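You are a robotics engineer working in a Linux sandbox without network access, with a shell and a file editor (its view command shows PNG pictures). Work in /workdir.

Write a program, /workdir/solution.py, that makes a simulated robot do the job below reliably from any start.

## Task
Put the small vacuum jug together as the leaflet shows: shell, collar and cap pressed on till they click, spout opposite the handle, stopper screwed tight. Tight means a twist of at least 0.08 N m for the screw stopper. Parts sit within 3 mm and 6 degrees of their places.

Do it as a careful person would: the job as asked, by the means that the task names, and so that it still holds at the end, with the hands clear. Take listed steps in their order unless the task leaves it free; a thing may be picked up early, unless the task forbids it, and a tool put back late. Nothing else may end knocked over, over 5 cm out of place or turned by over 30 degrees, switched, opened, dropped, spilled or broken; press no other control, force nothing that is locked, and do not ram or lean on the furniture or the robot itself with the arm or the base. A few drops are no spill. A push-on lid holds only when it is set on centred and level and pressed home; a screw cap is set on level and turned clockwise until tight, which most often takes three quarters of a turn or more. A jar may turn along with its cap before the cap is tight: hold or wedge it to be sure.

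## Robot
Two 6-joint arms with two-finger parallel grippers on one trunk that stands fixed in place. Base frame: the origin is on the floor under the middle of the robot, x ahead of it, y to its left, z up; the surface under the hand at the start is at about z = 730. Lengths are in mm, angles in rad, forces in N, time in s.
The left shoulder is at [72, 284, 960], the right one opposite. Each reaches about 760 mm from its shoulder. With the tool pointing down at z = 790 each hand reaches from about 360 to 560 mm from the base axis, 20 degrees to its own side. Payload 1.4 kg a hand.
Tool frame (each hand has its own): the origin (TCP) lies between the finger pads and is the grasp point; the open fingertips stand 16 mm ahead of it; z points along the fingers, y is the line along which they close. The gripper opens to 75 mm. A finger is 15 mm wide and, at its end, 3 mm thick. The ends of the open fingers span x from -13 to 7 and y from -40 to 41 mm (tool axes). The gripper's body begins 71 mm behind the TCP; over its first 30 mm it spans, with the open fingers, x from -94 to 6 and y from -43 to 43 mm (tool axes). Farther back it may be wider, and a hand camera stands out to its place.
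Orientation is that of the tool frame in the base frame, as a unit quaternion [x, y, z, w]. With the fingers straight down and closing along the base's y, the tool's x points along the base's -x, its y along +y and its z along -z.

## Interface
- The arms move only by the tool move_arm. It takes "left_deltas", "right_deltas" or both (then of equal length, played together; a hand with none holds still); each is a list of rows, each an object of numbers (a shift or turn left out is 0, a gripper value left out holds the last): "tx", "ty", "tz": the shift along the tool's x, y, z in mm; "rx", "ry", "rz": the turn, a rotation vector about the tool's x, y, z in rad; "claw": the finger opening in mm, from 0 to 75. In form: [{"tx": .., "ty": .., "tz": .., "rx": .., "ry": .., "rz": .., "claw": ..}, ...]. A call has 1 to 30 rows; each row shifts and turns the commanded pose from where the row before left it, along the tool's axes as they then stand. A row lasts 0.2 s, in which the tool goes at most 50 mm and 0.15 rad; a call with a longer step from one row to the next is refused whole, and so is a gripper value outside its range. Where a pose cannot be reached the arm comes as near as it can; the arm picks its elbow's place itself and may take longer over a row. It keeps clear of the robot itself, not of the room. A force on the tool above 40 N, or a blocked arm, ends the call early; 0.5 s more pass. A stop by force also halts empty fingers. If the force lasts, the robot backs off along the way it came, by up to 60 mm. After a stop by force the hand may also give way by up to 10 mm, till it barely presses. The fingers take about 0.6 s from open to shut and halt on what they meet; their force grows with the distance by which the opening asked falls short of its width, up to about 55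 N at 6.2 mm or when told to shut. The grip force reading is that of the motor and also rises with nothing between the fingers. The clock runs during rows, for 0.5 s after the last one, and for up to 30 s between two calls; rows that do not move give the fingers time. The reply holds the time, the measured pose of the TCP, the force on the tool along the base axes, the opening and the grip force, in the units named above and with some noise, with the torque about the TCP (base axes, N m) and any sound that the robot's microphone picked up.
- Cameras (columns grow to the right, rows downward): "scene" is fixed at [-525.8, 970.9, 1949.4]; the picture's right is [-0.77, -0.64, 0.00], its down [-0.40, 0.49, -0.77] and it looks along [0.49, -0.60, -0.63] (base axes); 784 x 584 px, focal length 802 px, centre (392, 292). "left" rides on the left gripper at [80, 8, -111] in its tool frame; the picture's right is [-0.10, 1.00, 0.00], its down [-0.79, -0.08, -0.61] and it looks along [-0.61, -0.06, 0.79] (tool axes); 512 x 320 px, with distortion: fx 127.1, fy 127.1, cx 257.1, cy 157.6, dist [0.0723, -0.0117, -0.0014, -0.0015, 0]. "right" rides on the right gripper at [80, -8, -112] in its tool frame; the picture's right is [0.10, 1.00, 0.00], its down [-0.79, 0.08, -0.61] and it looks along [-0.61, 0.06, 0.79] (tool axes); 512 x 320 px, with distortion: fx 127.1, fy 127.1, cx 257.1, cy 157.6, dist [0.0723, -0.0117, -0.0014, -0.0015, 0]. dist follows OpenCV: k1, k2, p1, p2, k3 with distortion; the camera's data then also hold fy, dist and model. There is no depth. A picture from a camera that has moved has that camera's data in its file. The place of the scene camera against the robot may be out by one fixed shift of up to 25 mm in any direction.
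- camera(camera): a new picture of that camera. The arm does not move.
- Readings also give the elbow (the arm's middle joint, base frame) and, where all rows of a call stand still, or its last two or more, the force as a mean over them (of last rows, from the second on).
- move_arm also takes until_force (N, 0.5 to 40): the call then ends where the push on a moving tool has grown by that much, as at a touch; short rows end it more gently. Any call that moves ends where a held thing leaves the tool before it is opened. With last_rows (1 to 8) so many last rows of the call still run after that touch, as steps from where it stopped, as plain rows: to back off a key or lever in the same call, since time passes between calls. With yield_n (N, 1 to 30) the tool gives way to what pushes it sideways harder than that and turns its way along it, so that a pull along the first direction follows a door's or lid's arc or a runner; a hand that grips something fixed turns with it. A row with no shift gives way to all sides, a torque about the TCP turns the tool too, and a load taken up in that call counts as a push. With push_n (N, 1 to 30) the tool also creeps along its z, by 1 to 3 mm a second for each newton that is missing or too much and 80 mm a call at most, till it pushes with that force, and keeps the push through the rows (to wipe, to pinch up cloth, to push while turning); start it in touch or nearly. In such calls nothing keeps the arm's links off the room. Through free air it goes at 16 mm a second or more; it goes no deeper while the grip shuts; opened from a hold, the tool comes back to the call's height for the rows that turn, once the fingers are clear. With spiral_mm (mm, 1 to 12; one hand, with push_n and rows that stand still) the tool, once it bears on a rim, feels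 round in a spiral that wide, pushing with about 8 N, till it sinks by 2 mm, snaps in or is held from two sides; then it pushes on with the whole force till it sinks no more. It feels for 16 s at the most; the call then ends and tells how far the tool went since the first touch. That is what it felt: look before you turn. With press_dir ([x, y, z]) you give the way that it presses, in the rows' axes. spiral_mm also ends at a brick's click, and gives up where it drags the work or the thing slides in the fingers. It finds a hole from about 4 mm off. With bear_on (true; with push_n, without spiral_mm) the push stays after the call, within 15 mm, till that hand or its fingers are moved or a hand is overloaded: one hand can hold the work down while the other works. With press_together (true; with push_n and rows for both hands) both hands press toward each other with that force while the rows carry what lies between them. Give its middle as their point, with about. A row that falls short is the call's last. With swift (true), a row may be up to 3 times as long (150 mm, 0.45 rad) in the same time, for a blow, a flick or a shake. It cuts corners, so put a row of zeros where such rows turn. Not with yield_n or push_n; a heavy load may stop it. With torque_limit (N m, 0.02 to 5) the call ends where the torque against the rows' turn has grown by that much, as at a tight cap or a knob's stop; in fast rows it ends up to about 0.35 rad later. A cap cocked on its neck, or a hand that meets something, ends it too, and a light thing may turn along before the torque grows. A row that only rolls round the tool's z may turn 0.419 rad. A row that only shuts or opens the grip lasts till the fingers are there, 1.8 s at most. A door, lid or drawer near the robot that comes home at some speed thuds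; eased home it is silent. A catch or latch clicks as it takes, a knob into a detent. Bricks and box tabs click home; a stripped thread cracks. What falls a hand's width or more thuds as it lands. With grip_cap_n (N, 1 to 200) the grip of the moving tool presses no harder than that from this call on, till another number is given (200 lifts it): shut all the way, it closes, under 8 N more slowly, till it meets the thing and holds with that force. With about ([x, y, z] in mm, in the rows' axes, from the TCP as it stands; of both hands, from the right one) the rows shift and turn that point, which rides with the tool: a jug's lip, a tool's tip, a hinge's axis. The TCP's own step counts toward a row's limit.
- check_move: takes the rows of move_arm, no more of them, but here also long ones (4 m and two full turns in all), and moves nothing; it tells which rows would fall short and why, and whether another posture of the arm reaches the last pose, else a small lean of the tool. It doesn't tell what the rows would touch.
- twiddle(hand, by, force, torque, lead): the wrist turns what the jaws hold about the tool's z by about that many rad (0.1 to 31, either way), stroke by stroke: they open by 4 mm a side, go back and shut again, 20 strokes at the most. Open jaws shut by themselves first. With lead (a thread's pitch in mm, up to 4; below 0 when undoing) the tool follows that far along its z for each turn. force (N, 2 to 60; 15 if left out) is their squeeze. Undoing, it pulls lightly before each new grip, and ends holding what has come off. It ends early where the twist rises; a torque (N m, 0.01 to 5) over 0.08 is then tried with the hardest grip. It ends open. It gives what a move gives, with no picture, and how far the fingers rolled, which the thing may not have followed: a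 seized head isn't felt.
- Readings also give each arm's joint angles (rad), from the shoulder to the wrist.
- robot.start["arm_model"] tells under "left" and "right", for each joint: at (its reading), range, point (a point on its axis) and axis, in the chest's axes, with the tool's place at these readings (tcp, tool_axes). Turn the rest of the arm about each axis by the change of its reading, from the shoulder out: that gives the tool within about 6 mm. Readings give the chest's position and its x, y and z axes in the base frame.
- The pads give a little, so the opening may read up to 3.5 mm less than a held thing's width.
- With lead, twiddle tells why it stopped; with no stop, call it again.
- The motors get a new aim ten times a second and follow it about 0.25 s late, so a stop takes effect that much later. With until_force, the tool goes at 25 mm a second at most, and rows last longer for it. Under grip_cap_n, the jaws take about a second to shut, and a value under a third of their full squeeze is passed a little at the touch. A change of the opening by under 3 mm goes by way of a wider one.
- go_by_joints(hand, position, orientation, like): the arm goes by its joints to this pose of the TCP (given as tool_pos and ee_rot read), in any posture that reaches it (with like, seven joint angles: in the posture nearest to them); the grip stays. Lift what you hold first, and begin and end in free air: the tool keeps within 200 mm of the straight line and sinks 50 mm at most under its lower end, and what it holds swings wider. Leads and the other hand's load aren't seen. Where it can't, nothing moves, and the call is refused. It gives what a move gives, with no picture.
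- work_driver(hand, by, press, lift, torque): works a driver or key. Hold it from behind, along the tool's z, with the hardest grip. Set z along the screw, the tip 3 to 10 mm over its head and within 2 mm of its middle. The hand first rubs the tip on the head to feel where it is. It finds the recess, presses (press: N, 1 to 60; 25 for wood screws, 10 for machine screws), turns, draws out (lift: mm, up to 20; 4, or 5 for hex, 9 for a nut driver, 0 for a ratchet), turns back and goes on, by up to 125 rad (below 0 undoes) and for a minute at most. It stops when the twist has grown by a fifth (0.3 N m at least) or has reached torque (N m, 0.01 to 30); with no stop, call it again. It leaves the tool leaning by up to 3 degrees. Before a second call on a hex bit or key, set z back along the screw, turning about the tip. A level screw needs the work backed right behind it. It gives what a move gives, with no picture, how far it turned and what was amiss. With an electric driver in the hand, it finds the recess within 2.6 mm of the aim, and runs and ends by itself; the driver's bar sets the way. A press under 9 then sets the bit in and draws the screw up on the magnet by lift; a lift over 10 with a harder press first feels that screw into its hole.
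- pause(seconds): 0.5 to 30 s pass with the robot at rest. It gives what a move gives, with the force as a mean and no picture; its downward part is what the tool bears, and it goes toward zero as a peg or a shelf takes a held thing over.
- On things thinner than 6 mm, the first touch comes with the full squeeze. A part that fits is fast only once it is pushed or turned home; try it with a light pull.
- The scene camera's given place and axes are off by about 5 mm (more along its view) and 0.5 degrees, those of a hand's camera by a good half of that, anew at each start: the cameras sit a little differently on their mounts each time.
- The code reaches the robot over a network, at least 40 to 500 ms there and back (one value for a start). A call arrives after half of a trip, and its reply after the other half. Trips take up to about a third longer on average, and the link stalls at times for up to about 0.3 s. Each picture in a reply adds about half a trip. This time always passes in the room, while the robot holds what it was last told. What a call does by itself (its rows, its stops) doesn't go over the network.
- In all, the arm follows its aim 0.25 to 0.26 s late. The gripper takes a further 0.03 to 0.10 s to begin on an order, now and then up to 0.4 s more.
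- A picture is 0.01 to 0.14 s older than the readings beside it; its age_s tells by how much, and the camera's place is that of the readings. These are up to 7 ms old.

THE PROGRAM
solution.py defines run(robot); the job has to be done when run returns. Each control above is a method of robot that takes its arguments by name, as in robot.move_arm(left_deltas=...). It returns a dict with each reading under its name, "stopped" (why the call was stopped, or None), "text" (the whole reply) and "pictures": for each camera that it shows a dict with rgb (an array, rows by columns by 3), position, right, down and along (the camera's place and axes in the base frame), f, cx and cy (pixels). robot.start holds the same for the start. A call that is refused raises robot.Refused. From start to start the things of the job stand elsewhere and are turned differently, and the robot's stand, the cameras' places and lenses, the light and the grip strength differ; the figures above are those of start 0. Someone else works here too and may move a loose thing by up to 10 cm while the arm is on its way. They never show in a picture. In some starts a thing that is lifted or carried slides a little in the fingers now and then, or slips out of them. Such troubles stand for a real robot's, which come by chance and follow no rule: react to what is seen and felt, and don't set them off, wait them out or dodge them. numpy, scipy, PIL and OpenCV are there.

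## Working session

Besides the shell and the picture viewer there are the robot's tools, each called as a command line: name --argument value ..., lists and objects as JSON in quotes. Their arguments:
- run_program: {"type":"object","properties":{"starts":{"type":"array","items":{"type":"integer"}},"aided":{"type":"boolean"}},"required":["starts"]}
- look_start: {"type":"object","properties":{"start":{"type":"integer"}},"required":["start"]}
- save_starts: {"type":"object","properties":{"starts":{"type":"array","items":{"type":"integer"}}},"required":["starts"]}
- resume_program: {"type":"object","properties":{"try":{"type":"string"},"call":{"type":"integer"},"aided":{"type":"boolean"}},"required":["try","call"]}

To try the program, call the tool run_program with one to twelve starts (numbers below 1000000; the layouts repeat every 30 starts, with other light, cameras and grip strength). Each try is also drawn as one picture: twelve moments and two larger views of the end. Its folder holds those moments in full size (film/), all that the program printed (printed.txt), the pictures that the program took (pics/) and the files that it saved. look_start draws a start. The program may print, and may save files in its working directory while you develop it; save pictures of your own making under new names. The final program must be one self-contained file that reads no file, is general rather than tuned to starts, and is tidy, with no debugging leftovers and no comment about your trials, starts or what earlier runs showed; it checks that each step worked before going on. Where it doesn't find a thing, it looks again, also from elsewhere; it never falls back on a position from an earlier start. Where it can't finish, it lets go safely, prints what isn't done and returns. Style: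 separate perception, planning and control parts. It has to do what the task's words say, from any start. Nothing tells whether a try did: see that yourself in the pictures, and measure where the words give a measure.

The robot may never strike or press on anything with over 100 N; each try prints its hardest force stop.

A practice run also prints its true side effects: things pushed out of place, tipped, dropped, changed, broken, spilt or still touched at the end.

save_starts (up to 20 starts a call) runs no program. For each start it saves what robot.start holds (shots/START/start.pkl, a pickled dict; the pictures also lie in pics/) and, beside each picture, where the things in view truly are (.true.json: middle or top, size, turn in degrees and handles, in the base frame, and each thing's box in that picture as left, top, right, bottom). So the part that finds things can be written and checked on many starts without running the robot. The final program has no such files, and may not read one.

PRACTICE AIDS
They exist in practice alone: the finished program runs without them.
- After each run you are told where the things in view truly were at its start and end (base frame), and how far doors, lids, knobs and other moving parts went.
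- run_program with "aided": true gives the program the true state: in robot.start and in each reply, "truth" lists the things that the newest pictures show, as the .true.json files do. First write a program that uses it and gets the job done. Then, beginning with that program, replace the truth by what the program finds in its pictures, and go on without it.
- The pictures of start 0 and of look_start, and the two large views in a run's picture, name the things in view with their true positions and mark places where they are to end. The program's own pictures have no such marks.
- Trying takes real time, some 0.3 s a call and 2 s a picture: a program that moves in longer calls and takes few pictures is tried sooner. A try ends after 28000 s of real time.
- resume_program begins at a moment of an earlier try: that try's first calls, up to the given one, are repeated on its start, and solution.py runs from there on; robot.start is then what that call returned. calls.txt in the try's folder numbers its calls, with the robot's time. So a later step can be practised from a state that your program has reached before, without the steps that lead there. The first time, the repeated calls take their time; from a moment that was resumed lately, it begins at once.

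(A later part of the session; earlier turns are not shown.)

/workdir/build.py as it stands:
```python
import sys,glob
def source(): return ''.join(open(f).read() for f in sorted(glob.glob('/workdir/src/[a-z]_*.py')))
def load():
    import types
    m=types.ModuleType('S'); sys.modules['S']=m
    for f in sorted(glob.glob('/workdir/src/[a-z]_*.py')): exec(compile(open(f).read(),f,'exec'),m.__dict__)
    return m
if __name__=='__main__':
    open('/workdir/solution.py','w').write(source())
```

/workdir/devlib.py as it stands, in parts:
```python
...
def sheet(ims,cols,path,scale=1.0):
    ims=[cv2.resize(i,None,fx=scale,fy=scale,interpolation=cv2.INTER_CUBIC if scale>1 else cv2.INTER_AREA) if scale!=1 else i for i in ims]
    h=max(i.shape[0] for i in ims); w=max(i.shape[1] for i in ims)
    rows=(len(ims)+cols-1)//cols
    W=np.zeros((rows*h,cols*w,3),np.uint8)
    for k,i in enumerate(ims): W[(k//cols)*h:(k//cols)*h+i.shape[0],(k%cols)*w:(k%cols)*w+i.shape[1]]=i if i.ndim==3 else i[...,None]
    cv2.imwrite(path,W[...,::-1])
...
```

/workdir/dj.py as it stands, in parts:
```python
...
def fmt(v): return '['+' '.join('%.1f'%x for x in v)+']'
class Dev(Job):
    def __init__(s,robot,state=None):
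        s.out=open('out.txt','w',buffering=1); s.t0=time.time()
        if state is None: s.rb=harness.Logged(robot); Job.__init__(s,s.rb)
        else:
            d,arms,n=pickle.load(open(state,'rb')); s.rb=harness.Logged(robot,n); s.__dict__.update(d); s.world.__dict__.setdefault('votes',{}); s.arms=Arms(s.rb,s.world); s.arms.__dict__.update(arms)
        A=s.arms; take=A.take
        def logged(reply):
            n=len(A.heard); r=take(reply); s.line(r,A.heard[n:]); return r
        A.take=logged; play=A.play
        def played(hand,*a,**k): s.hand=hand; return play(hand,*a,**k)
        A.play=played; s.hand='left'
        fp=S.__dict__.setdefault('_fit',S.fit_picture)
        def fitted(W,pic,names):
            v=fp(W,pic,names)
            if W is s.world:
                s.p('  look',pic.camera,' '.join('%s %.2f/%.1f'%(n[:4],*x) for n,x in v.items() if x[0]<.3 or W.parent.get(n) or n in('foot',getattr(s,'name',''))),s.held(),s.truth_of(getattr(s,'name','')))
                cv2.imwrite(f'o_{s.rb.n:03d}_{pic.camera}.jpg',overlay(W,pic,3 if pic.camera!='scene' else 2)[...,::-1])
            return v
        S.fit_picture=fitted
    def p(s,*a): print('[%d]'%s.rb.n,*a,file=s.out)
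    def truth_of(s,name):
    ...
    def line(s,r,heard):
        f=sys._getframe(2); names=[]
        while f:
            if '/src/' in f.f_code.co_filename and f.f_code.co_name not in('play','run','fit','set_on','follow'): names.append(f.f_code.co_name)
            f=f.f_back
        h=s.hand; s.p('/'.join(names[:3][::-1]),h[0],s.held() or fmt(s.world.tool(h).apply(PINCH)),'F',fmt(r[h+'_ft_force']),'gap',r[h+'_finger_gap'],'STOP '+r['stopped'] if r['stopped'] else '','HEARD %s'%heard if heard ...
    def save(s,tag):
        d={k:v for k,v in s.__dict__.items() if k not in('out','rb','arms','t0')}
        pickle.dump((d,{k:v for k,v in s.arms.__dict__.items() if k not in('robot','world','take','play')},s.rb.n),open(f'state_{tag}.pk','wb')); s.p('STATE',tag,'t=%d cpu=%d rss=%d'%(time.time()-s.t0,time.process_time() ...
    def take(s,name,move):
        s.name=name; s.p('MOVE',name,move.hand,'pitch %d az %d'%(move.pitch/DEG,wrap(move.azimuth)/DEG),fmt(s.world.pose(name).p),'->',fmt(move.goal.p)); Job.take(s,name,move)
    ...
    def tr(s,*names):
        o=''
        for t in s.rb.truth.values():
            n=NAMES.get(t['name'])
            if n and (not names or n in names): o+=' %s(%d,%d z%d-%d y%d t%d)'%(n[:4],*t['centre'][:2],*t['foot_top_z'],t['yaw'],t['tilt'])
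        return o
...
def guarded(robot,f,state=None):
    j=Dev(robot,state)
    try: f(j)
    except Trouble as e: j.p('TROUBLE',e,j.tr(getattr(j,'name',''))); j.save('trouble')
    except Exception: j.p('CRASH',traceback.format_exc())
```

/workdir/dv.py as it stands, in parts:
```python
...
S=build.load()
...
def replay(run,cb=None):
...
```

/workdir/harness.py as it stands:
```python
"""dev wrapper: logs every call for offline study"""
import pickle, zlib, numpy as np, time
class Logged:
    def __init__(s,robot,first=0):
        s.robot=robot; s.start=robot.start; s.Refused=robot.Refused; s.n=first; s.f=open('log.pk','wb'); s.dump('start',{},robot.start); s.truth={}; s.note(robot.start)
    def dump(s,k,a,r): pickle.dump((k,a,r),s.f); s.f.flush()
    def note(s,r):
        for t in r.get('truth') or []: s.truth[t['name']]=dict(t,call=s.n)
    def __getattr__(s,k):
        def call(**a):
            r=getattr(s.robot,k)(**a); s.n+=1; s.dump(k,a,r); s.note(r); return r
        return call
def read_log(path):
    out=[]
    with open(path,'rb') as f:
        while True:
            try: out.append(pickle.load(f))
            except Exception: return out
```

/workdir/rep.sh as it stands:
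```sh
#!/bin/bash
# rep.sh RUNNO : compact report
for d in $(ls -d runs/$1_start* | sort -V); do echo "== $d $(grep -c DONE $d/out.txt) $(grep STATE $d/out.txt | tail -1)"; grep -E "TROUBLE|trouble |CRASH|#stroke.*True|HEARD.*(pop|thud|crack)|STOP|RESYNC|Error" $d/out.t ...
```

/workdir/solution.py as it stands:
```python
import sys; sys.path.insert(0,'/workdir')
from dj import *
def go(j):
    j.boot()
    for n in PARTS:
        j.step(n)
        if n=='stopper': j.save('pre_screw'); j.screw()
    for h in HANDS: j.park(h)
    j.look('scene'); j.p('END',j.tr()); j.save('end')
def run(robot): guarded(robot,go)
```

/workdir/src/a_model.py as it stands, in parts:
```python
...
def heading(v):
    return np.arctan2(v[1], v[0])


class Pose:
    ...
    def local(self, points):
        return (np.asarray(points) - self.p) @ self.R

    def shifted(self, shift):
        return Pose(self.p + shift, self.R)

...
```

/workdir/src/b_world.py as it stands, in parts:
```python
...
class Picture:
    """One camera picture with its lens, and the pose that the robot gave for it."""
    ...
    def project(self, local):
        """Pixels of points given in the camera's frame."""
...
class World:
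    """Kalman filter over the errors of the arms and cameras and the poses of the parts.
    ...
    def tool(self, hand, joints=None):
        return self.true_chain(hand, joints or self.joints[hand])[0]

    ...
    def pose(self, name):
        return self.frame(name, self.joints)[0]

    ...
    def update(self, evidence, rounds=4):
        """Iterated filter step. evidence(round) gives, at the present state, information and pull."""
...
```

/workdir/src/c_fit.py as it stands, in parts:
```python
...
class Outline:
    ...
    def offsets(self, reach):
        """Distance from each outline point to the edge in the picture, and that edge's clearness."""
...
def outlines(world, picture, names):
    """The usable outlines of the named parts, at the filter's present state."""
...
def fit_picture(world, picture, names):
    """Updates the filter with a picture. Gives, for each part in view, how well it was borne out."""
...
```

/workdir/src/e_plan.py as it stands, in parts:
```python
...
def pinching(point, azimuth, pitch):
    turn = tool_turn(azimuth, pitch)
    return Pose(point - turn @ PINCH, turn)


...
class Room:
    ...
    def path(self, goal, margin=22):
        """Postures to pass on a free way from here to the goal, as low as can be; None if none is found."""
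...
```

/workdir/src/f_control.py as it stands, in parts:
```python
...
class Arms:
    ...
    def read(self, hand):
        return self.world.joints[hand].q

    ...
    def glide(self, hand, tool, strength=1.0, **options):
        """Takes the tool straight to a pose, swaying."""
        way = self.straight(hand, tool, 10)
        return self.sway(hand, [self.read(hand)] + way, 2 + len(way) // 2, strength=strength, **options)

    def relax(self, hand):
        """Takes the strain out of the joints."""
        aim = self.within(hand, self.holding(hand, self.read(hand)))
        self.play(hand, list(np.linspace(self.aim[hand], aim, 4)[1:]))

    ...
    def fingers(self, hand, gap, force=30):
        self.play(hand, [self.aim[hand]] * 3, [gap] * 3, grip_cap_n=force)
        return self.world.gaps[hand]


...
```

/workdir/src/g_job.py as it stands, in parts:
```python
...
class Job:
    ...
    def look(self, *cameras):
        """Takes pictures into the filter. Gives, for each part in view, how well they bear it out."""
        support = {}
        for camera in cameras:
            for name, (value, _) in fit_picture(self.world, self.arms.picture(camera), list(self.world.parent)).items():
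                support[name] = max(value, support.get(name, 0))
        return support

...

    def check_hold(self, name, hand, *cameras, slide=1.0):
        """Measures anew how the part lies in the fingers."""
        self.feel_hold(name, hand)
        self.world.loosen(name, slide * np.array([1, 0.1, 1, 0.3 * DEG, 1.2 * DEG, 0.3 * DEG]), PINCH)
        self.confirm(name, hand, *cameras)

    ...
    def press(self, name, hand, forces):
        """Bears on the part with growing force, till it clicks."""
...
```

```bash
cd /workdir && rm -f v/a.png; python -c "
import cv2,numpy as np
from devlib import sheet
ims=[]
for f,(u,v) in (('035_start12/o_029_left',(770,400)),('035_start12/o_033_left',(770,400)),('035_start12/o_034_right',(770,330)),('035_start11/o_024_left',(770,400))):
    a=cv2.imread('runs/%s.jpg'%f)[...,::-1]; ims.append(np.ascontiguousarray(a[max(v-300,0):v+300,u-350:u+350]))
sheet(ims,2,'v/a.png')"
```

```text
(no output)
```

View /workdir/v/a.png

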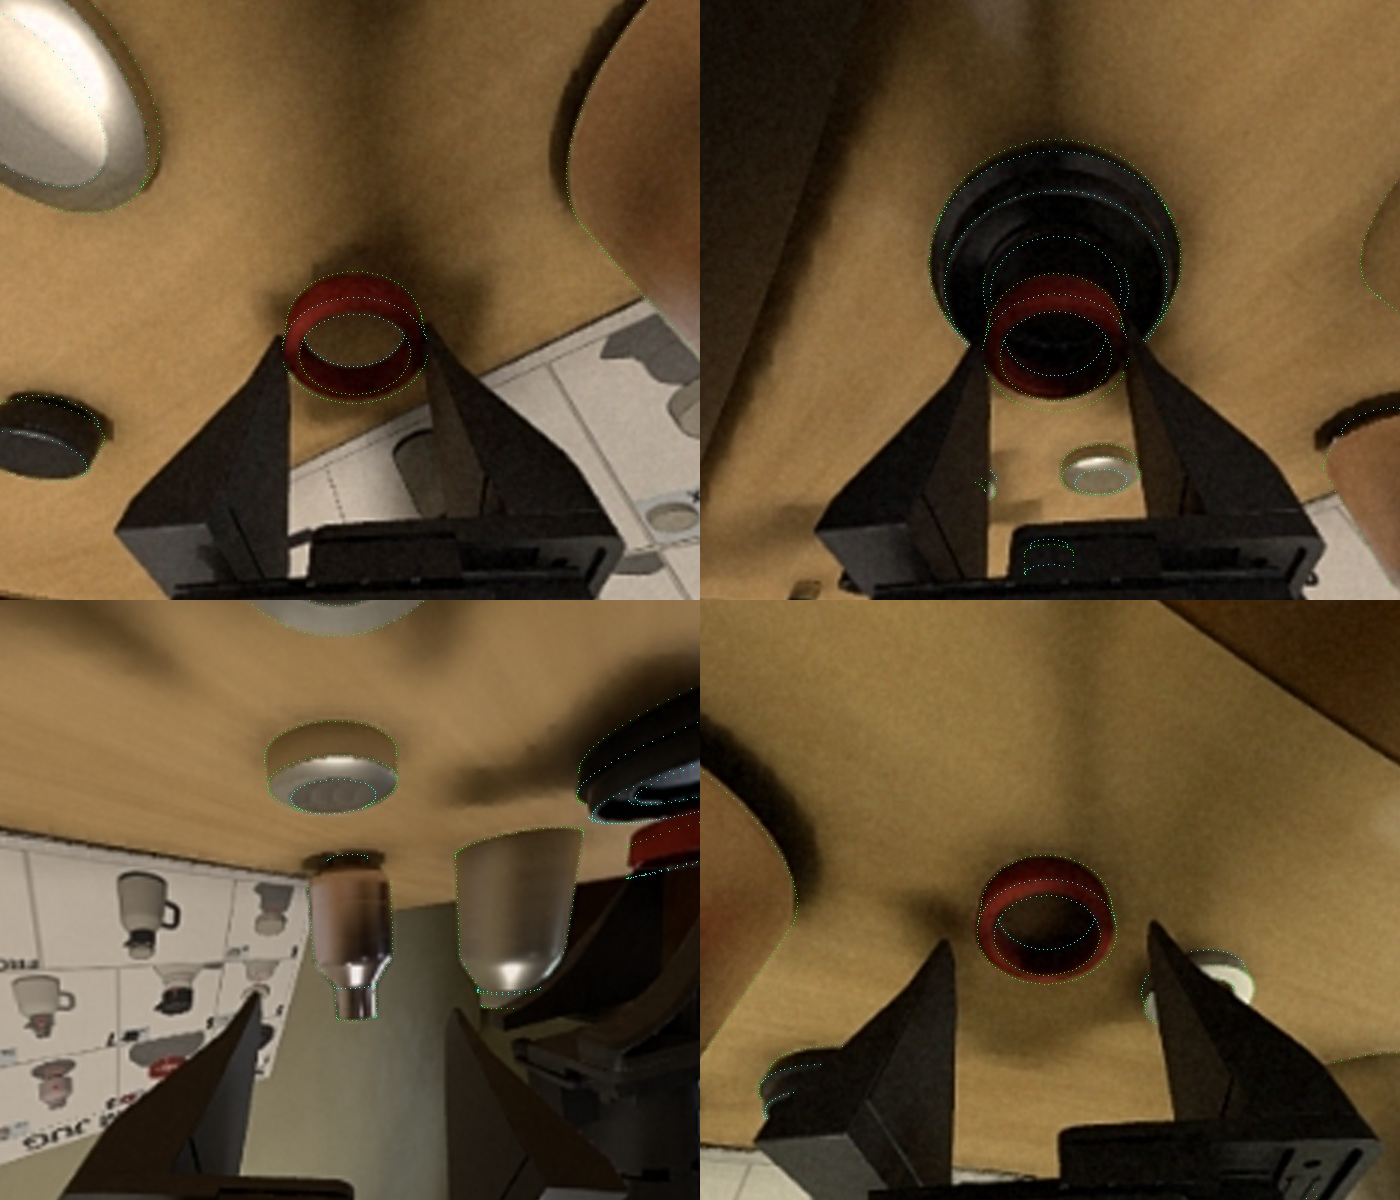

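```bash
cd /workdir
python - <<'EOF'
p='dj.py'; s=open(p).read()
s=s.replace('''            v=fp(W,pic,names)
''','''            if W is s.world: s.dump_prior(pic)
            v=fp(W,pic,names)
''')
s=s.replace('''    def p(s,*a)''','''    def dump_prior(s,pic):
        W=s.world; f=sys._getframe(2); names=[]
        while f: names.append(f.f_code.co_name); f=f.f_back
        with open('priors.pk','ab') as o: pickle.dump((s.rb.n,pic.camera,getattr(s,'name',''),names[:4],{k:v for k,v in W.__dict__.items() if k!='lens'}),o)
    def p(s,*a)''')
s=s.replace("r=take(reply); s.line(r,A.heard[n:]); return r","r=take(reply); s.line(r,A.heard[n:])\n            if s.rb.n in SAVE_AT: s.save(s.rb.n)\n            return r")
s=s.replace("class Dev(Job):","SAVE_AT=[]\nclass Dev(Job):")
s=s.replace("        if state is None: s.rb=","        if not hasattr(robot,'log'): os.system('cp -r /workdir/src /workdir/dj.py .')\n        if state is None: s.rb=")
open(p,'w').write(s)
EOF
cat > replay.py <<'EOF'
"""exact offline replay of a run with the current src: python replay.py RUN [calls to save]; output in rp/RUN"""
import sys,os,shutil
sys.path.insert(0,'/workdir')
from harness import read_log
run=sys.argv[1]; L=read_log(f'/workdir/runs/{run}/log.pk')
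class Fake:
    log=True; Refused=RuntimeError; start=L[0][2]; n=0
    def __getattr__(s,k):
        def call(**a):
            s.n+=1
            if s.n>=len(L) or L[s.n][0]!=k or L[s.n][1]!=a: print(run,'diverged at',s.n,'of',len(L)); os._exit(0)
            return L[s.n][2]
        return call
d=f'/workdir/rp/{run}'; shutil.rmtree(d,ignore_errors=True); os.makedirs(d); os.chdir(d)
import dj; dj.SAVE_AT+=list(map(int,sys.argv[2:])); dj.cv2.imwrite=lambda *a:0; dj.overlay=lambda *a:dj.np.zeros((1,1,3))
g={}; exec(open(f'/workdir/runs/{run}/solution.py').read(),g); g['run'](Fake()); os.remove('log.pk'); print(run,'ok')
EOF
export OMP_NUM_THREADS=1; (python replay.py 035_start3 194 196 197 198; python replay.py 035_start12 32; python replay.py 035_start11 25; python replay.py 035_start5 128;  python replay.py 035_start9; python replay.py 035_start0; python replay.py 035_start4) & (for s in 7 8 10; do python replay.py 035_start$s; done); wait; du -sh runs rp; df -h . | tail -1
```

```text
035_start3 ok
035_start12 ok
035_start7 ok
035_start11 ok
035_start5 ok
035_start9 ok
035_start8 ok
035_start0 ok
035_start10 ok
035_start4 ok
8.1G	runs
1.5G	rp
/dev/vda        252G   12G   70G  14% /
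```

```bash
cd /workdir && ls rp/035_start3 && cat > solution.py <<'EOF'
import sys; sys.path.insert(0,'/workdir')
from dj import *
def go(j):
    W,A=j.world,j.arms; n='collar'; h='left'; A.heard.clear(); j.name=n
    j.p('#0',j.tr('foot','shell','collar','liner','seal'))
    A.relax(h); A.weight[h]=4
    for k in range(3):
        A.line(h,W.tool(h).shifted(UP*8),3); j.look('right'); j.p('#up',A.heard,j.tr('foot','shell','collar','liner','seal'))
    j.save('up')
def run(robot): guarded(robot,go,'/workdir/rp/035_start3/state_198.pk')
EOF
```

```text
out.txt
priors.pk
state_194.pk
state_196.pk
state_197.pk
state_198.pk
state_pre_buffer.pk
state_pre_collar.pk
state_pre_liner.pk
state_pre_seal.pk
state_pre_shell.pk
state_trouble.pk
```

resume_program --try "035_start3" --call 198 --aided true

```text
start 3: the program ran to its end; ended at 552 s after 7 calls; force stops 0; side effects: vj collar is still touched; picture: runs/036_start3/film.png
truly, at the start (base frame, mm): jug foot middle [440.0, 105.0, 741.0], turned 59.0 degrees; buffer ring middle [304.0, 213.0, 738.0], turned -79.0 degrees; silvered liner middle [513.0, 251.0, 805.0], turned -35.0 degrees; sealing ring middle [421.0, -81.0, 735.0], turned 125.0 degrees; tea infuser middle [550.0, -41.0, 770.0], turned 144.0 degrees; steel shell middle [303.0, 406.0, 804.0], turned 157.0 degrees; pouring collar middle [291.0, 5.0, 750.0], turned -178.0 degrees; screw stopper middle [406.0, -210.0, 743.0], turned 5.0 degrees; steel cap middle [539.0, -351.0, 737.0], turned -178.0 degrees
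truly, at the end (base frame, mm): jug foot middle [440.0, 104.0, 741.0], turned 59.0 degrees; buffer ring middle [440.0, 104.0, 750.0], turned -94.0 degrees; silvered liner middle [440.0, 103.0, 821.0], turned -66.0 degrees; sealing ring middle [442.0, 102.0, 923.0], turned 139.0 degrees; tea infuser middle [550.0, -41.0, 770.0], turned 144.0 degrees; steel shell middle [460.0, 87.0, 844.0], turned 135.0 degrees; pouring collar middle [436.0, 109.0, 924.0], turned 136.0 degrees; screw stopper middle [406.0, -210.0, 743.0], turned 5.0 degrees; steel cap middle [539.0, -351.0, 737.0], turned -178.0 degrees; leaflet middle [718.0, 99.0, 863.0], turned -91.0 degrees
```

```bash
cd /workdir; grep -vE "look" runs/036_start3/out.txt | cut -c1-260
```

```text
[198] #0  foot(440,104 z730-753 y59 t0) line(440,103 z746-896 y-66 t0) seal(439,104 z890-901 y139 t0) shel(456,89 z742-890 y135 t0) coll(433,111 z876-917 y136 t0)
[199] relax l  off[-0.6 -0.1 0.7] lean[-0.1 0.2] F [0.4 -0.6 0.3] gap 57.8  
[200] line l  off[0.9 -0.5 9.1] lean[-0.3 0.4] F [0.0 0.0 -6.1] gap 57.8  
[201] #up []  foot(440,104 z730-753 y59 t0) line(440,103 z746-896 y-66 t0) seal(441,103 z898-909 y139 t0) shel(457,88 z749-899 y135 t0) coll(435,110 z884-925 y136 t0)
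[202] line l  off[1.0 -0.1 20.2] lean[-0.8 0.4] F [-1.6 -0.4 -5.7] gap 57.8  
[203] #up []  foot(440,104 z730-753 y59 t0) line(440,103 z746-896 y-66 t0) seal(441,103 z908-920 y139 t1) shel(458,88 z760-911 y135 t1) coll(435,110 z894-937 y136 t1)
[204] line l  off[2.8 -1.1 28.1] lean[-1.2 0.6] F [-1.2 -0.2 -5.6] gap 57.8  
[205] #up []  foot(440,104 z730-753 y59 t0) line(440,103 z746-896 y-66 t0) seal(442,102 z917-929 y139 t1) shel(460,87 z768-921 y135 t1) coll(436,109 z902-946 y136 t1)
[205] STATE up t=19 cpu=1 rss=173
```

```bash
cd /workdir && cat > solution.py <<'EOF'
import sys; sys.path.insert(0,'/workdir')
from dj import *
def go(j):
    W,A=j.world,j.arms; n='collar'; h='left'; A.heard.clear(); j.name=n
    def show(t): j.p('#'+t,A.heard,j.tr('foot','shell','collar','liner','seal'))
    A.relax(h); T=W.tool(h); A.weight[h]=2.4
    A.glide(h,T.shifted(UP*22)); show('up')
    A.glide(h,T.shifted(UP*10)); show('mid')
    A.glide(h,T.shifted(UP*0)); show('down')
    A.weight[h]=0
    j.press(n,h,(4,8,14,20,26,33)); show('pressed')
    if 'snap' in A.heard: return
    A.relax(h); A.fingers(h,75); j.look('right'); show('open')
    az=heading(-T.R[:,0]); s=W.pose('shell')
    A.glide(h,pinching(s.p+UP*(122+7),az,5*DEG)); show('low')
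    A.glide(h,pinching(s.p+UP*(112+7),az,5*DEG)); show('low')
    j.press('shell',h,(4,8,14,20,26)); show('pressed shoulder')
def run(robot): guarded(robot,go,'/workdir/rp/035_start3/state_198.pk')
EOF
```

```text
(no output)
```

resume_program --try "035_start3" --call 198 --aided true

```text
start 3: the program ran to its end; ended at 589 s after 16 calls; force stops 0; side effects: vj shell is still touched; picture: runs/037_start3/film.png
truly, at the start (base frame, mm): jug foot middle [440.0, 105.0, 741.0], turned 59.0 degrees; buffer ring middle [304.0, 213.0, 738.0], turned -79.0 degrees; silvered liner middle [513.0, 251.0, 805.0], turned -35.0 degrees; sealing ring middle [421.0, -81.0, 735.0], turned 125.0 degrees; tea infuser middle [550.0, -41.0, 770.0], turned 144.0 degrees; steel shell middle [303.0, 406.0, 804.0], turned 157.0 degrees; pouring collar middle [291.0, 5.0, 750.0], turned -178.0 degrees; screw stopper middle [406.0, -210.0, 743.0], turned 5.0 degrees; steel cap middle [539.0, -351.0, 737.0], turned -178.0 degrees
truly, at the end (base frame, mm): jug foot middle [440.0, 105.0, 741.0], turned 59.0 degrees; silvered liner middle [440.0, 103.0, 821.0], turned -66.0 degrees; sealing ring middle [440.0, 104.0, 895.0], turned 139.0 degrees; tea infuser middle [550.0, -41.0, 770.0], turned 144.0 degrees; steel shell middle [456.0, 89.0, 816.0], turned 135.0 degrees; pouring collar middle [434.0, 111.0, 897.0], turned 136.0 degrees; screw stopper middle [406.0, -210.0, 743.0], turned 5.0 degrees; steel cap middle [539.0, -351.0, 737.0], turned -178.0 degrees; leaflet middle [718.0, 99.0, 863.0], turned -91.0 degrees
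```

```bash
cd /workdir; grep -vE "look" runs/037_start3/out.txt | cut -c1-230
```

```text
[199] relax l  off[-0.6 -0.1 0.7] lean[-0.1 0.2] F [0.4 -0.6 0.3] gap 57.8  
[200] glide/sway l  off[0.9 -1.0 23.2] lean[-0.3 0.4] F [2.2 -1.1 -3.1] gap 57.8  
[200] #up []  foot(440,104 z730-753 y59 t0) line(440,103 z746-896 y-66 t0) seal(441,103 z912-923 y139 t1) shel(458,88 z764-913 y135 t1) coll(435,110 z898-940 y136 t1)
[201] glide/sway l  off[0.7 -0.5 14.1] lean[-0.3 0.4] F [4.1 -1.6 0.0] gap 57.8  
[201] #mid []  foot(440,104 z730-753 y59 t0) line(440,103 z746-896 y-66 t0) seal(440,103 z902-913 y139 t0) shel(457,88 z754-904 y135 t0) coll(434,110 z888-930 y136 t0)
[202] glide/sway l  off[-0.1 0.2 3.2] lean[-0.2 0.3] F [3.9 -2.2 -1.0] gap 57.8  
[202] #down []  foot(440,104 z730-753 y59 t0) line(440,103 z746-896 y-66 t0) seal(439,104 z891-902 y139 t0) shel(456,89 z743-892 y135 t0) coll(433,111 z877-919 y136 t0)
[203] press/sway l  off[-0.6 0.4 1.5] lean[0.0 0.2] F [2.7 -1.9 4.7] gap 57.8  
[204] press/sway l  off[-0.8 0.6 -0.2] lean[0.1 0.3] F [1.9 -1.0 7.1] gap 57.8  
[205] press/sway l  off[-0.9 0.3 -1.6] lean[0.3 0.3] F [0.0 0.1 11.3] gap 57.8  
[206] press/sway l  off[-1.5 -0.2 -3.0] lean[0.5 0.3] F [-1.0 1.5 16.6] gap 57.8  
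[207] press/sway l  off[-2.0 -0.1 -4.1] lean[0.6 0.3] F [-0.4 0.8 22.2] gap 57.8  
[208] press/sway l  off[-3.9 0.8 -11.1] lean[1.5 -0.1] F [0.7 -0.1 26.6] gap 57.6  
[208] #pressed []  foot(440,105 z730-753 y59 t0) line(440,103 z746-896 y-66 t0) seal(439,104 z890-900 y139 t0) shel(456,89 z742-890 y135 t0) coll(434,111 z876-917 y136 t0)
[209] relax l  off[-0.9 -0.2 -2.7] lean[0.4 0.3] F [-0.9 -0.3 3.4] gap 57.8  
[210] fingers l  off[-0.6 0.0 -2.2] lean[0.3 0.4] F [-0.2 0.6 -0.1] gap 74.8  
[211] #open []  foot(440,105 z730-753 y59 t0) line(440,103 z746-896 y-66 t0) seal(440,104 z890-900 y139 t0) shel(456,89 z742-890 y135 t0) coll(434,111 z876-917 y136 t0)
[212] glide/sway l  off[-1.9 5.9 -32.7] lean[2.9 -4.4] F [-3.2 2.4 -1.5] gap 74.8  
[212] #low []  foot(440,105 z730-753 y59 t0) line(440,103 z746-896 y-66 t0) seal(440,104 z890-900 y139 t0) shel(456,89 z742-890 y135 t0) coll(434,111 z876-917 y136 t0)
[213] glide/sway l  off[-2.8 4.9 -41.1] lean[3.0 -4.6] F [1.5 -1.2 0.0] gap 74.8  
[213] #low []  foot(440,105 z730-753 y59 t0) line(440,103 z746-896 y-66 t0) seal(440,104 z890-900 y139 t0) shel(456,89 z742-890 y135 t0) coll(434,111 z876-917 y136 t0)
[214] press/sway l  off[-3.7 4.5 -42.6] lean[3.2 -4.6] F [-3.3 2.3 3.3] gap 75.0  HEARD ['snap']
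[214] #pressed shoulder ['snap']  foot(440,105 z730-753 y59 t0) line(440,103 z746-896 y-66 t0) seal(440,104 z890-901 y139 t0) shel(456,89 z742-890 y135 t0) coll(434,111 z876-917 y136 t0)
```

```bash
cd /workdir
cat > pri.py <<'EOF'
"""priors + pictures of logged looks"""
from dv import *
from harness import read_log
import os
def looks(run):
    d=f'/workdir/rp/{run}' if os.path.exists(f'/workdir/rp/{run}/priors.pk') else f'/workdir/runs/{run}'
    L=read_log(f'/workdir/runs/{run}/log.pk'); first=True
    for n,cam,name,where,state in read_log(d+'/priors.pk'):
        if n>=len(L) or cam not in (L[n][2].get('pictures') or {}): continue
        yield n,cam,name,where,state,L[n][2]
def world(state):
    W=S.World.__new__(S.World); W.__dict__.update(pickle.loads(pickle.dumps(state))); return W
def picture(W,cam,reply):
    p=S.Picture(cam,reply['pictures'][cam]); p.joints,p.gaps=dict(W.joints),dict(W.gaps); return p
EOF
cat > t16.py <<'EOF'
from pri import *
ims=[]
for s in (0,3,4,5,7,8,9,10,11,12):
    got={}
    for n,cam,name,where,st,r in looks('035_start%d'%s):
        if 'take' in where and 'check_hold' not in where and st['gaps'][cam]>74 and cam not in got and got.setdefault('c'+cam,0)>=0:
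            got['c'+cam]+=1
            if got['c'+cam]==2: got[cam]=(n,st,r)
        last=st
    for cam in S.HANDS:
        if cam in got:
            n,st,r=got[cam]; W=world(st); p=picture(W,cam,r); sl=W.slot[cam,'mount']
            print(s,cam,n,'mount',W.x[sl][:3],'sd',np.sqrt(np.diag(W.P)[sl][:3]),'final',last['x'][sl][:3],np.sqrt(np.diag(last['P'])[sl][:3]))
            K=6; im=cv2.resize(p.rgb,None,fx=K,fy=K,interpolation=cv2.INTER_CUBIC)
            for y in (-37.5,37.5):
                px=p.project(W.mount[cam].local(np.array([[5,y,16],[-8,y,16.],[5,y,0]])))
                for u,v in (px+.5)*K-.5: cv2.circle(im,(int(u),int(v)),2,(0,255,0),-1)
            im=np.ascontiguousarray(im[125*K:165*K,210*K:300*K]); cv2.putText(im,'%d %s'%(s,cam),(200,230),0,.6,(255,255,255)); ims.append(im)
sheet(ims,3,'v/a.png')
EOF
rm -f v/a.png; OMP_NUM_THREADS=1 python t16.py
```

```text
0 left 97 mount [-5.19 -1.95  5.23] sd [0.52 0.69 0.58] final [-5.21 -1.7   4.89] [0.28 0.58 0.34]
0 right 23 mount [-1.51  0.3   0.66] sd [0.99 0.99 2.12] final [-1.28 -0.11  0.19] [0.2  0.47 0.48]
3 left 24 mount [-2.44  2.25 -1.03] sd [1.21 0.94 2.21] final [-3.31  2.11 -0.9 ] [0.41 0.51 0.66]
4 left 24 mount [5.01 0.98 0.23] sd [0.88 0.95 1.82] final [5.83 0.49 0.67] [0.21 0.5  0.35]
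4 right 138 mount [ 5.39  1.11 -5.74] sd [0.46 0.77 0.85] final [ 5.24  1.07 -7.29] [0.26 0.55 0.39]
5 left 24 mount [ 0.91  0.05 -2.26] sd [0.83 0.9  1.81] final [ 0.68  1.21 -4.7 ] [0.5  0.65 0.92]
7 left 24 mount [ 0.06 -0.27 -0.26] sd [0.97 0.93 2.42] final [ 0.38 -0.11 -1.4 ] [0.22 0.51 0.37]
7 right 139 mount [-1.39  0.17 -0.3 ] sd [0.57 0.68 0.84] final [-1.57 -0.11 -1.02] [0.26 0.51 0.46]
8 left 24 mount [ 6.37 -0.59  0.5 ] sd [0.91 0.98 2.03] final [ 6.26 -0.03 -2.43] [0.25 0.51 0.37]
8 right 182 mount [-1.03  1.47 -0.3 ] sd [0.36 0.65 0.78] final [-0.57  1.43  0.54] [0.17 0.51 0.33]
9 left 24 mount [-0.13 -0.93 -1.71] sd [1.2  1.06 2.3 ] final [-0.1  -1.31  0.12] [1.17 1.06 2.26]
10 left 23 mount [-2.25  1.09  0.39] sd [0.96 1.   2.06] final [-0.81  1.77  1.98] [0.24 0.45 0.37]
10 right 181 mount [-2.15  1.51  4.66] sd [0.31 0.68 0.61] final [-2.05  0.93  5.19] [0.18 0.5  0.33]
11 left 24 mount [-1.08  0.73  0.4 ] sd [0.77 0.93 1.97] final [-1.21  0.74  0.17] [0.75 0.9  1.92]
12 left 25 mount [-0.63 -0.25  2.57] sd [0.99 1.04 2.16] final [-1.04 -0.75  2.33] [0.66 0.73 1.25]
```

View /workdir/v/a.png

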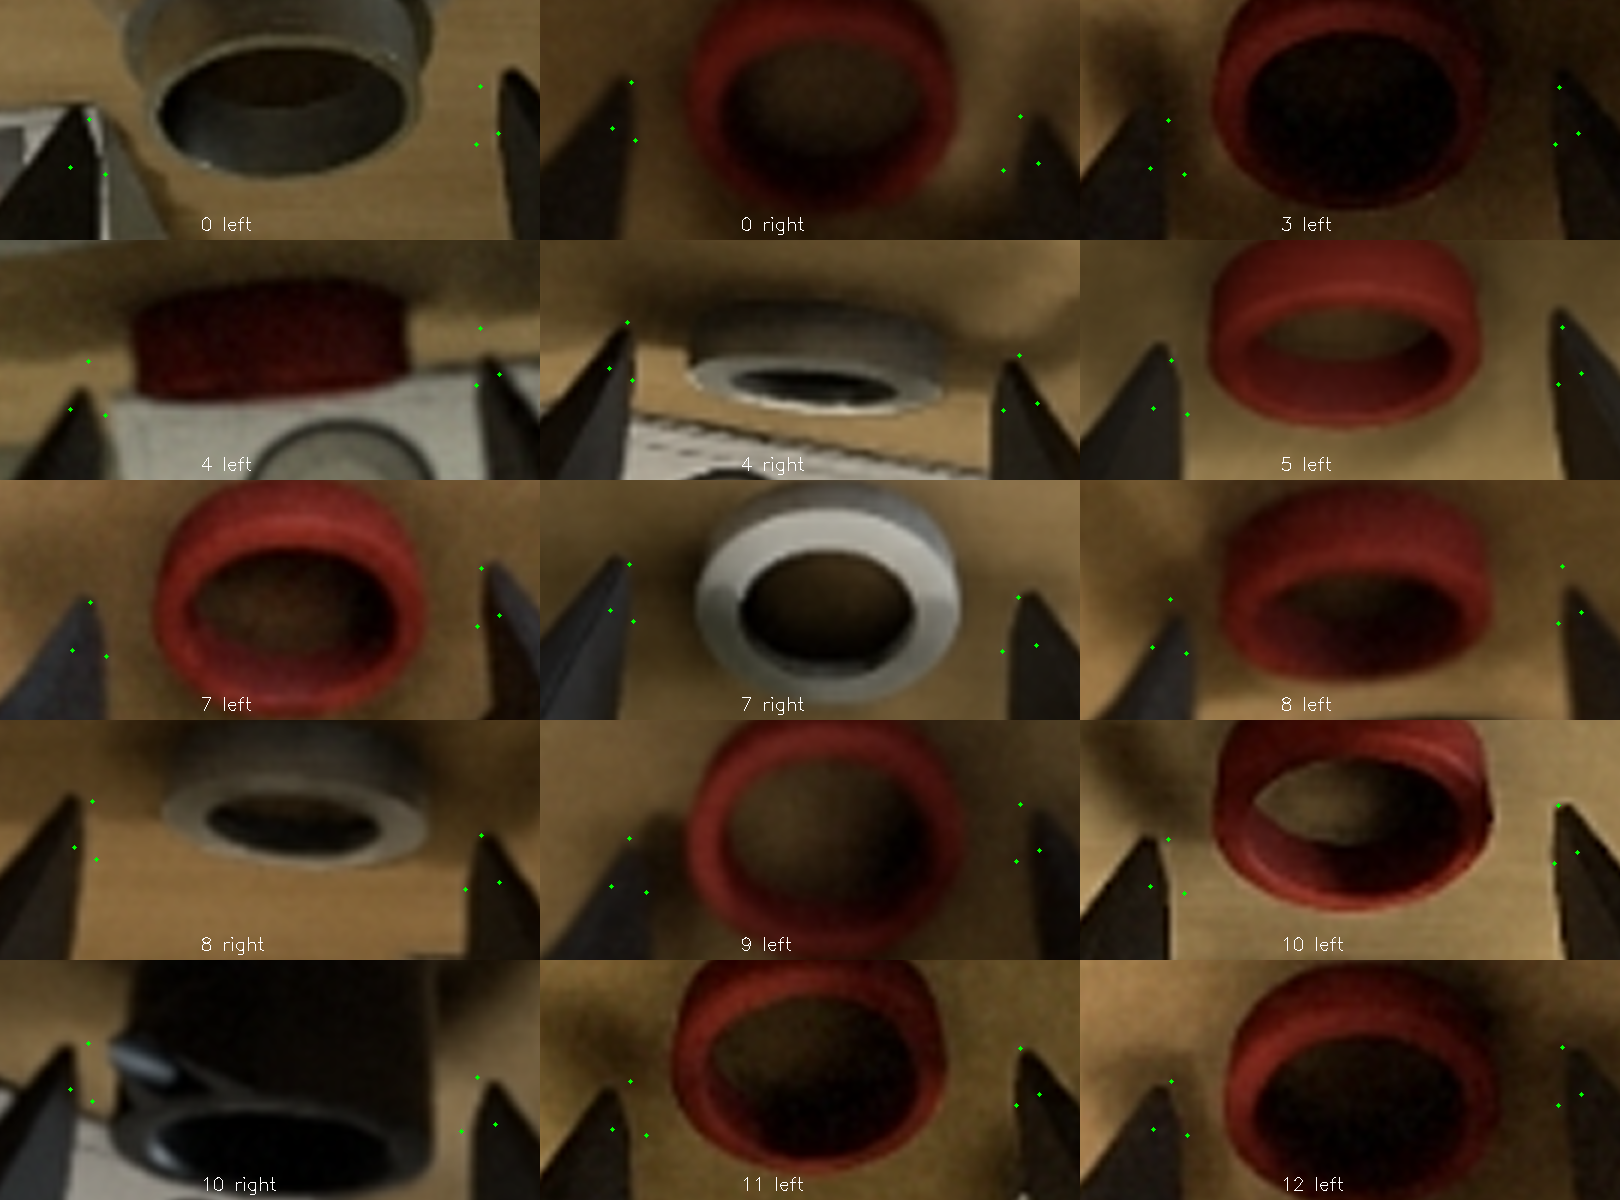

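```bash
cd /workdir && cat > t17.py <<'EOF'
"""mean edge offsets (mm) by outline id, at the state after each fit, near views only"""
from pri import *
import collections,sys
acc=collections.defaultdict(list)
for s in map(int,sys.argv[1:]):
    for n,cam,name,where,st,r in looks('035_start%d'%s):
        if cam=='scene' or not name or name not in st['parent']: continue
        W=world(st); p=picture(W,cam,r); S.fit_picture(W,p,list(W.parent))
        for o in S.outlines(W,p,[name]):
            if o.scale<.6: continue
            off,clear=o.offsets(2); par=W.parent[name]; kind='table' if par is None else 'own' if par==cam else 'side' if par in S.HANDS else 'jug'
            for i in np.unique(o.ids):
                m=o.ids==i
                if m.sum()>8: acc[name,int(i),kind].append((np.average(off[m],weights=clear[m]+1e-6)/o.scale,np.mean(clear[m]*(abs(off[m])<1)),m.sum()))
pickle.dump(dict(acc),open('v/acc%s.pk'%sys.argv[1],'wb'))
EOF
export OMP_NUM_THREADS=1; python t17.py 0 3 4 5 9 12 & python t17.py 7 8 10 11; wait; python - <<'EOF'
import pickle,numpy as np,collections
acc=collections.defaultdict(list)
for f in ('0','7'):
    for k,v in pickle.load(open(f'v/acc{f}.pk','rb')).items(): acc[k]+=v
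for name in ('buffer','seal','collar','stopper','cap','infuser','liner','shell'):
    for i in sorted({k[1] for k in acc if k[0]==name}):
        print(name,'%s%d'%('RFLC'[i//50],i%50),' | '.join('%s %+.2f±%.2f s%.2f n%d'%(kind,np.median(a[:,0]),a[:,0].std(),a[:,1].mean(),a[:,2].mean()) for kind in ('table','own','side','jug') if len(a:=np.array(acc.get((name,i,kind),[])))>2))
EOF
```

```text
buffer R0 table -1.65±0.43 s0.14 n29 | own -0.10±0.81 s0.31 n29
buffer R1 table -0.87±0.89 s0.26 n36 | own -0.18±0.34 s0.82 n39
buffer R2 table +0.01±0.33 s0.84 n50 | own -0.32±0.45 s0.46 n46 | jug -0.44±0.15 s0.97 n45
buffer R3 table -1.11±0.45 s0.58 n29 | own -0.82±0.53 s0.58 n31 | jug -0.66±0.19 s0.98 n26
buffer F1 table -0.74±0.63 s0.52 n15 | own -0.49±0.45 s0.70 n14
buffer C2 table +0.10±0.40 s0.78 n36 | own -0.13±0.48 s0.61 n38 | jug -0.44±0.24 s0.99 n33
buffer C3 table +0.01±0.39 s0.82 n36 | own +0.20±0.46 s0.58 n40 | jug -0.32±0.36 s0.91 n34
seal R0 table -1.29±1.03 s0.17 n19 | own -0.31±0.47 s0.65 n21 | side +0.43±0.72 s0.24 n9
seal R1 table -0.54±0.51 s0.40 n35 | own +0.05±0.30 s0.80 n38 | side +0.40±0.10 s0.86 n35 | jug +0.20±0.55 s0.53 n29
seal R2 table -0.08±0.31 s0.89 n47 | own +0.30±0.20 s0.76 n45 | side +0.00±0.24 s0.63 n31 | jug +0.11±0.21 s0.84 n44
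seal R3 table -0.24±0.30 s0.93 n25 | own -0.12±0.46 s0.81 n27 | side -0.13±0.36 s0.67 n13 | jug -0.32±0.35 s0.97 n24
seal R4 table -1.03±0.96 s0.30 n26 | own -0.00±0.63 s0.49 n28 | side -0.00±1.03 s0.27 n12 | jug -0.68±1.04 s0.36 n21
seal F1 table -0.67±0.29 s0.69 n10 | own +0.21±0.31 s0.70 n9 | side +0.04±0.23 s0.80 n10 | jug +0.63±0.54 s0.64 n10
seal C2 table +0.15±0.22 s0.84 n35 | own +0.18±0.21 s0.85 n37 | side +0.20±0.28 s0.78 n30 | jug +0.29±0.29 s0.66 n34
seal C3 table +0.07±0.32 s0.85 n29 | own +0.33±0.37 s0.75 n32 | side +0.27±0.50 s0.55 n17 | jug +0.04±0.42 s0.86 n27
collar R1 table -0.19±0.28 s0.79 n36 | own -0.03±0.30 s0.86 n42 | side +0.18±0.18 s0.73 n37 | jug +0.16±0.23 s0.95 n38
collar R2 table +0.03±0.33 s0.91 n49 | own +0.02±0.33 s0.78 n53 | side -0.19±0.69 s0.50 n26 | jug -0.08±0.62 s0.83 n42
collar R3 table -0.56±0.84 s0.20 n30 | own -0.82±0.59 s0.33 n34 | side -1.05±0.44 s0.33 n20 | jug -1.17±0.85 s0.29 n28
collar R5 table +0.49±1.11 s0.17 n18
collar F1 table -0.53±0.34 s0.79 n37 | own -0.31±0.26 s0.69 n41 | side -0.15±0.52 s0.75 n27 | jug -0.16±0.33 s0.94 n33
collar L0 table +0.06±0.35 s0.82 n13 | own -0.07±0.54 s0.73 n13 | side +0.03±0.26 s0.65 n17 | jug -0.08±0.23 s0.82 n14
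collar C2 table +0.63±0.34 s0.57 n34 | own +0.39±0.28 s0.54 n40 | side -0.44±0.84 s0.27 n21 | jug +0.42±0.40 s0.64 n32
collar C3 table +0.28±0.68 s0.41 n34 | own +0.77±0.78 s0.29 n36 | side +0.49±1.22 s0.32 n21 | jug +0.31±0.68 s0.55 n30
collar C5 table +0.16±1.10 s0.14 n25 | own -0.02±0.77 s0.12 n27 | jug +0.18±1.78 s0.12 n20
stopper R1 table -0.44±0.50 s0.41 n19 | own -0.37±0.61 s0.67 n21 | side -0.63±0.45 s0.62 n29
stopper R3 table -0.26±0.82 s0.60 n36 | own -0.08±0.28 s0.69 n40 | side -0.14±0.38 s0.54 n37 | jug -0.56±0.59 s0.21 n36
stopper R4 table -0.04±0.17 s0.88 n20 | own -0.04±0.21 s0.61 n12 | jug -0.11±0.36 s0.85 n19
stopper R5 table -0.09±0.26 s0.92 n29 | own -0.12±0.16 s0.90 n38 | side -0.18±0.35 s0.51 n25 | jug +0.00±0.21 s0.91 n34
stopper F3 table -0.37±0.18 s0.83 n17 | own -0.10±0.29 s0.67 n16 | side +0.09±0.39 s0.95 n14 | jug +0.11±0.51 s0.80 n16
stopper C5 table +0.10±0.20 s0.62 n53 | own -0.12±0.25 s0.64 n51 | side +0.51±0.29 s0.52 n24 | jug +0.27±0.33 s0.70 n45
cap R1 table +0.24±0.44 s0.43 n41 | own +0.10±0.12 s0.87 n45 | side +0.51±0.21 s0.83 n40 | jug +0.37±0.21 s0.92 n39
cap R2 table -0.03±0.27 s0.84 n54 | own -0.14±0.20 s0.84 n47 | side +0.35±0.21 s0.93 n13 | jug +0.11±0.23 s0.84 n37
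cap R3 own -0.04±0.14 s0.81 n23 | side -0.63±0.38 s0.46 n16 | jug -0.48±0.44 s0.61 n18
cap F1 table -0.67±0.38 s0.68 n10 | own -0.17±0.53 s0.69 n11 | side -0.10±0.21 s0.77 n9 | jug -0.05±0.15 s0.87 n10
cap F2 own +0.36±0.18 s0.94 n12 | side +0.11±0.40 s0.80 n9 | jug +0.38±0.21 s0.79 n10
cap C2 table -0.51±0.32 s0.81 n41 | own -0.49±0.37 s0.70 n46 | side +0.73±0.22 s0.64 n39 | jug +0.07±0.31 s0.76 n42
cap C3 table +0.05±0.44 s0.53 n63 | own +0.16±0.19 s0.71 n67 | side -0.43±0.59 s0.54 n23 | jug -0.27±0.27 s0.52 n51
infuser R1 table +0.00±0.61 s0.26 n21 | own -0.06±0.23 s0.84 n22 | side +0.38±0.31 s0.83 n20
infuser R3 table -0.67±0.40 s0.62 n26 | own -0.44±0.40 s0.62 n29 | side -0.62±0.87 s0.38 n16
infuser R4 table +0.26±0.25 s0.83 n14 | own +0.40±0.28 s0.79 n16 | side +0.38±0.75 s0.66 n15
infuser R6 table -1.00±0.59 s0.57 n25 | own -0.46±0.51 s0.64 n23 | jug -0.55±0.45 s0.70 n23
infuser R7 table -0.49±0.38 s0.88 n18 | own -0.28±0.26 s0.86 n19 | jug +0.02±0.26 s0.92 n17
infuser F1 table +0.02±0.23 s0.68 n39 | own +0.39±0.37 s0.82 n44 | side +0.53±0.28 s0.71 n41
infuser F5 table +0.12±0.42 s0.71 n21 | own +0.12±0.43 s0.68 n16 | side +0.20±1.00 s0.45 n16 | jug +0.08±0.64 s0.78 n10
infuser C3 side -0.79±0.94 s0.25 n17
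infuser C4 table -0.24±0.51 s0.66 n26 | own -0.05±0.40 s0.68 n29
infuser C6 table -0.03±0.76 s0.54 n21 | own +0.27±0.57 s0.66 n21 | jug +0.38±0.30 s0.82 n20
infuser C7 table -0.18±0.34 s0.88 n20 | own +0.03±0.28 s0.93 n22 | jug -0.06±0.31 s0.83 n18
liner R4 table -0.41±0.15 s0.88 n43 | own +0.10±0.17 s0.92 n43
liner R5 table -0.17±0.49 s0.76 n27 | own -0.08±0.22 s0.87 n27
liner R7 table -0.54±0.30 s0.67 n32 | own -0.82±0.40 s0.59 n32
liner R8 table +0.21±0.39 s0.89 n21 | own -0.02±0.14 s0.98 n21
liner F4 table -0.28±0.28 s0.58 n59 | own +0.28±0.34 s0.69 n60
liner F5 table +0.06±0.64 s0.71 n21 | own +0.36±0.45 s0.80 n24
liner F6 table +0.56±0.20 s0.76 n26 | own -0.11±0.33 s0.52 n21
liner C6 table +0.59±0.33 s0.54 n25 | own +0.85±0.36 s0.55 n26
liner C7 table +0.13±0.28 s0.76 n25 | own -0.66±0.34 s0.71 n26
liner C8 table +0.28±0.22 s0.68 n26 | own +0.45±0.43 s0.75 n26
shell R1 table -0.00±0.26 s0.53 n49 | own +0.13±0.16 s0.78 n50
shell R2 table -0.31±0.22 s0.79 n21 | own -0.16±0.26 s0.92 n16
shell R4 table -0.66±0.67 s0.51 n33 | own -0.12±0.39 s0.63 n35
shell R5 table +0.16±0.84 s0.81 n13 | own +0.27±0.21 s0.92 n11
shell R7 table -0.73±0.48 s0.59 n38 | own -0.58±0.40 s0.84 n36
shell R8 table +0.25±0.33 s0.89 n26 | own -0.31±0.23 s0.93 n27
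shell R9 
shell F1 table +0.01±0.23 s0.57 n75 | own +0.26±0.19 s0.80 n81
shell F2 table +0.69±0.45 s0.69 n25 | own +0.78±0.26 s0.78 n27
shell F6 table +0.47±0.78 s0.50 n10 | own -0.29±0.34 s0.80 n9
shell L0 table +0.12±0.61 s0.47 n55 | own +0.58±0.36 s0.46 n77
shell C5 table -0.31±0.49 s0.58 n33 | own +0.29±0.33 s0.73 n35
shell C7 table +0.21±0.78 s0.60 n30 | own +0.60±0.37 s0.69 n30
shell C8 table +0.28±0.30 s0.81 n33 | own +0.55±0.27 s0.73 n34
```

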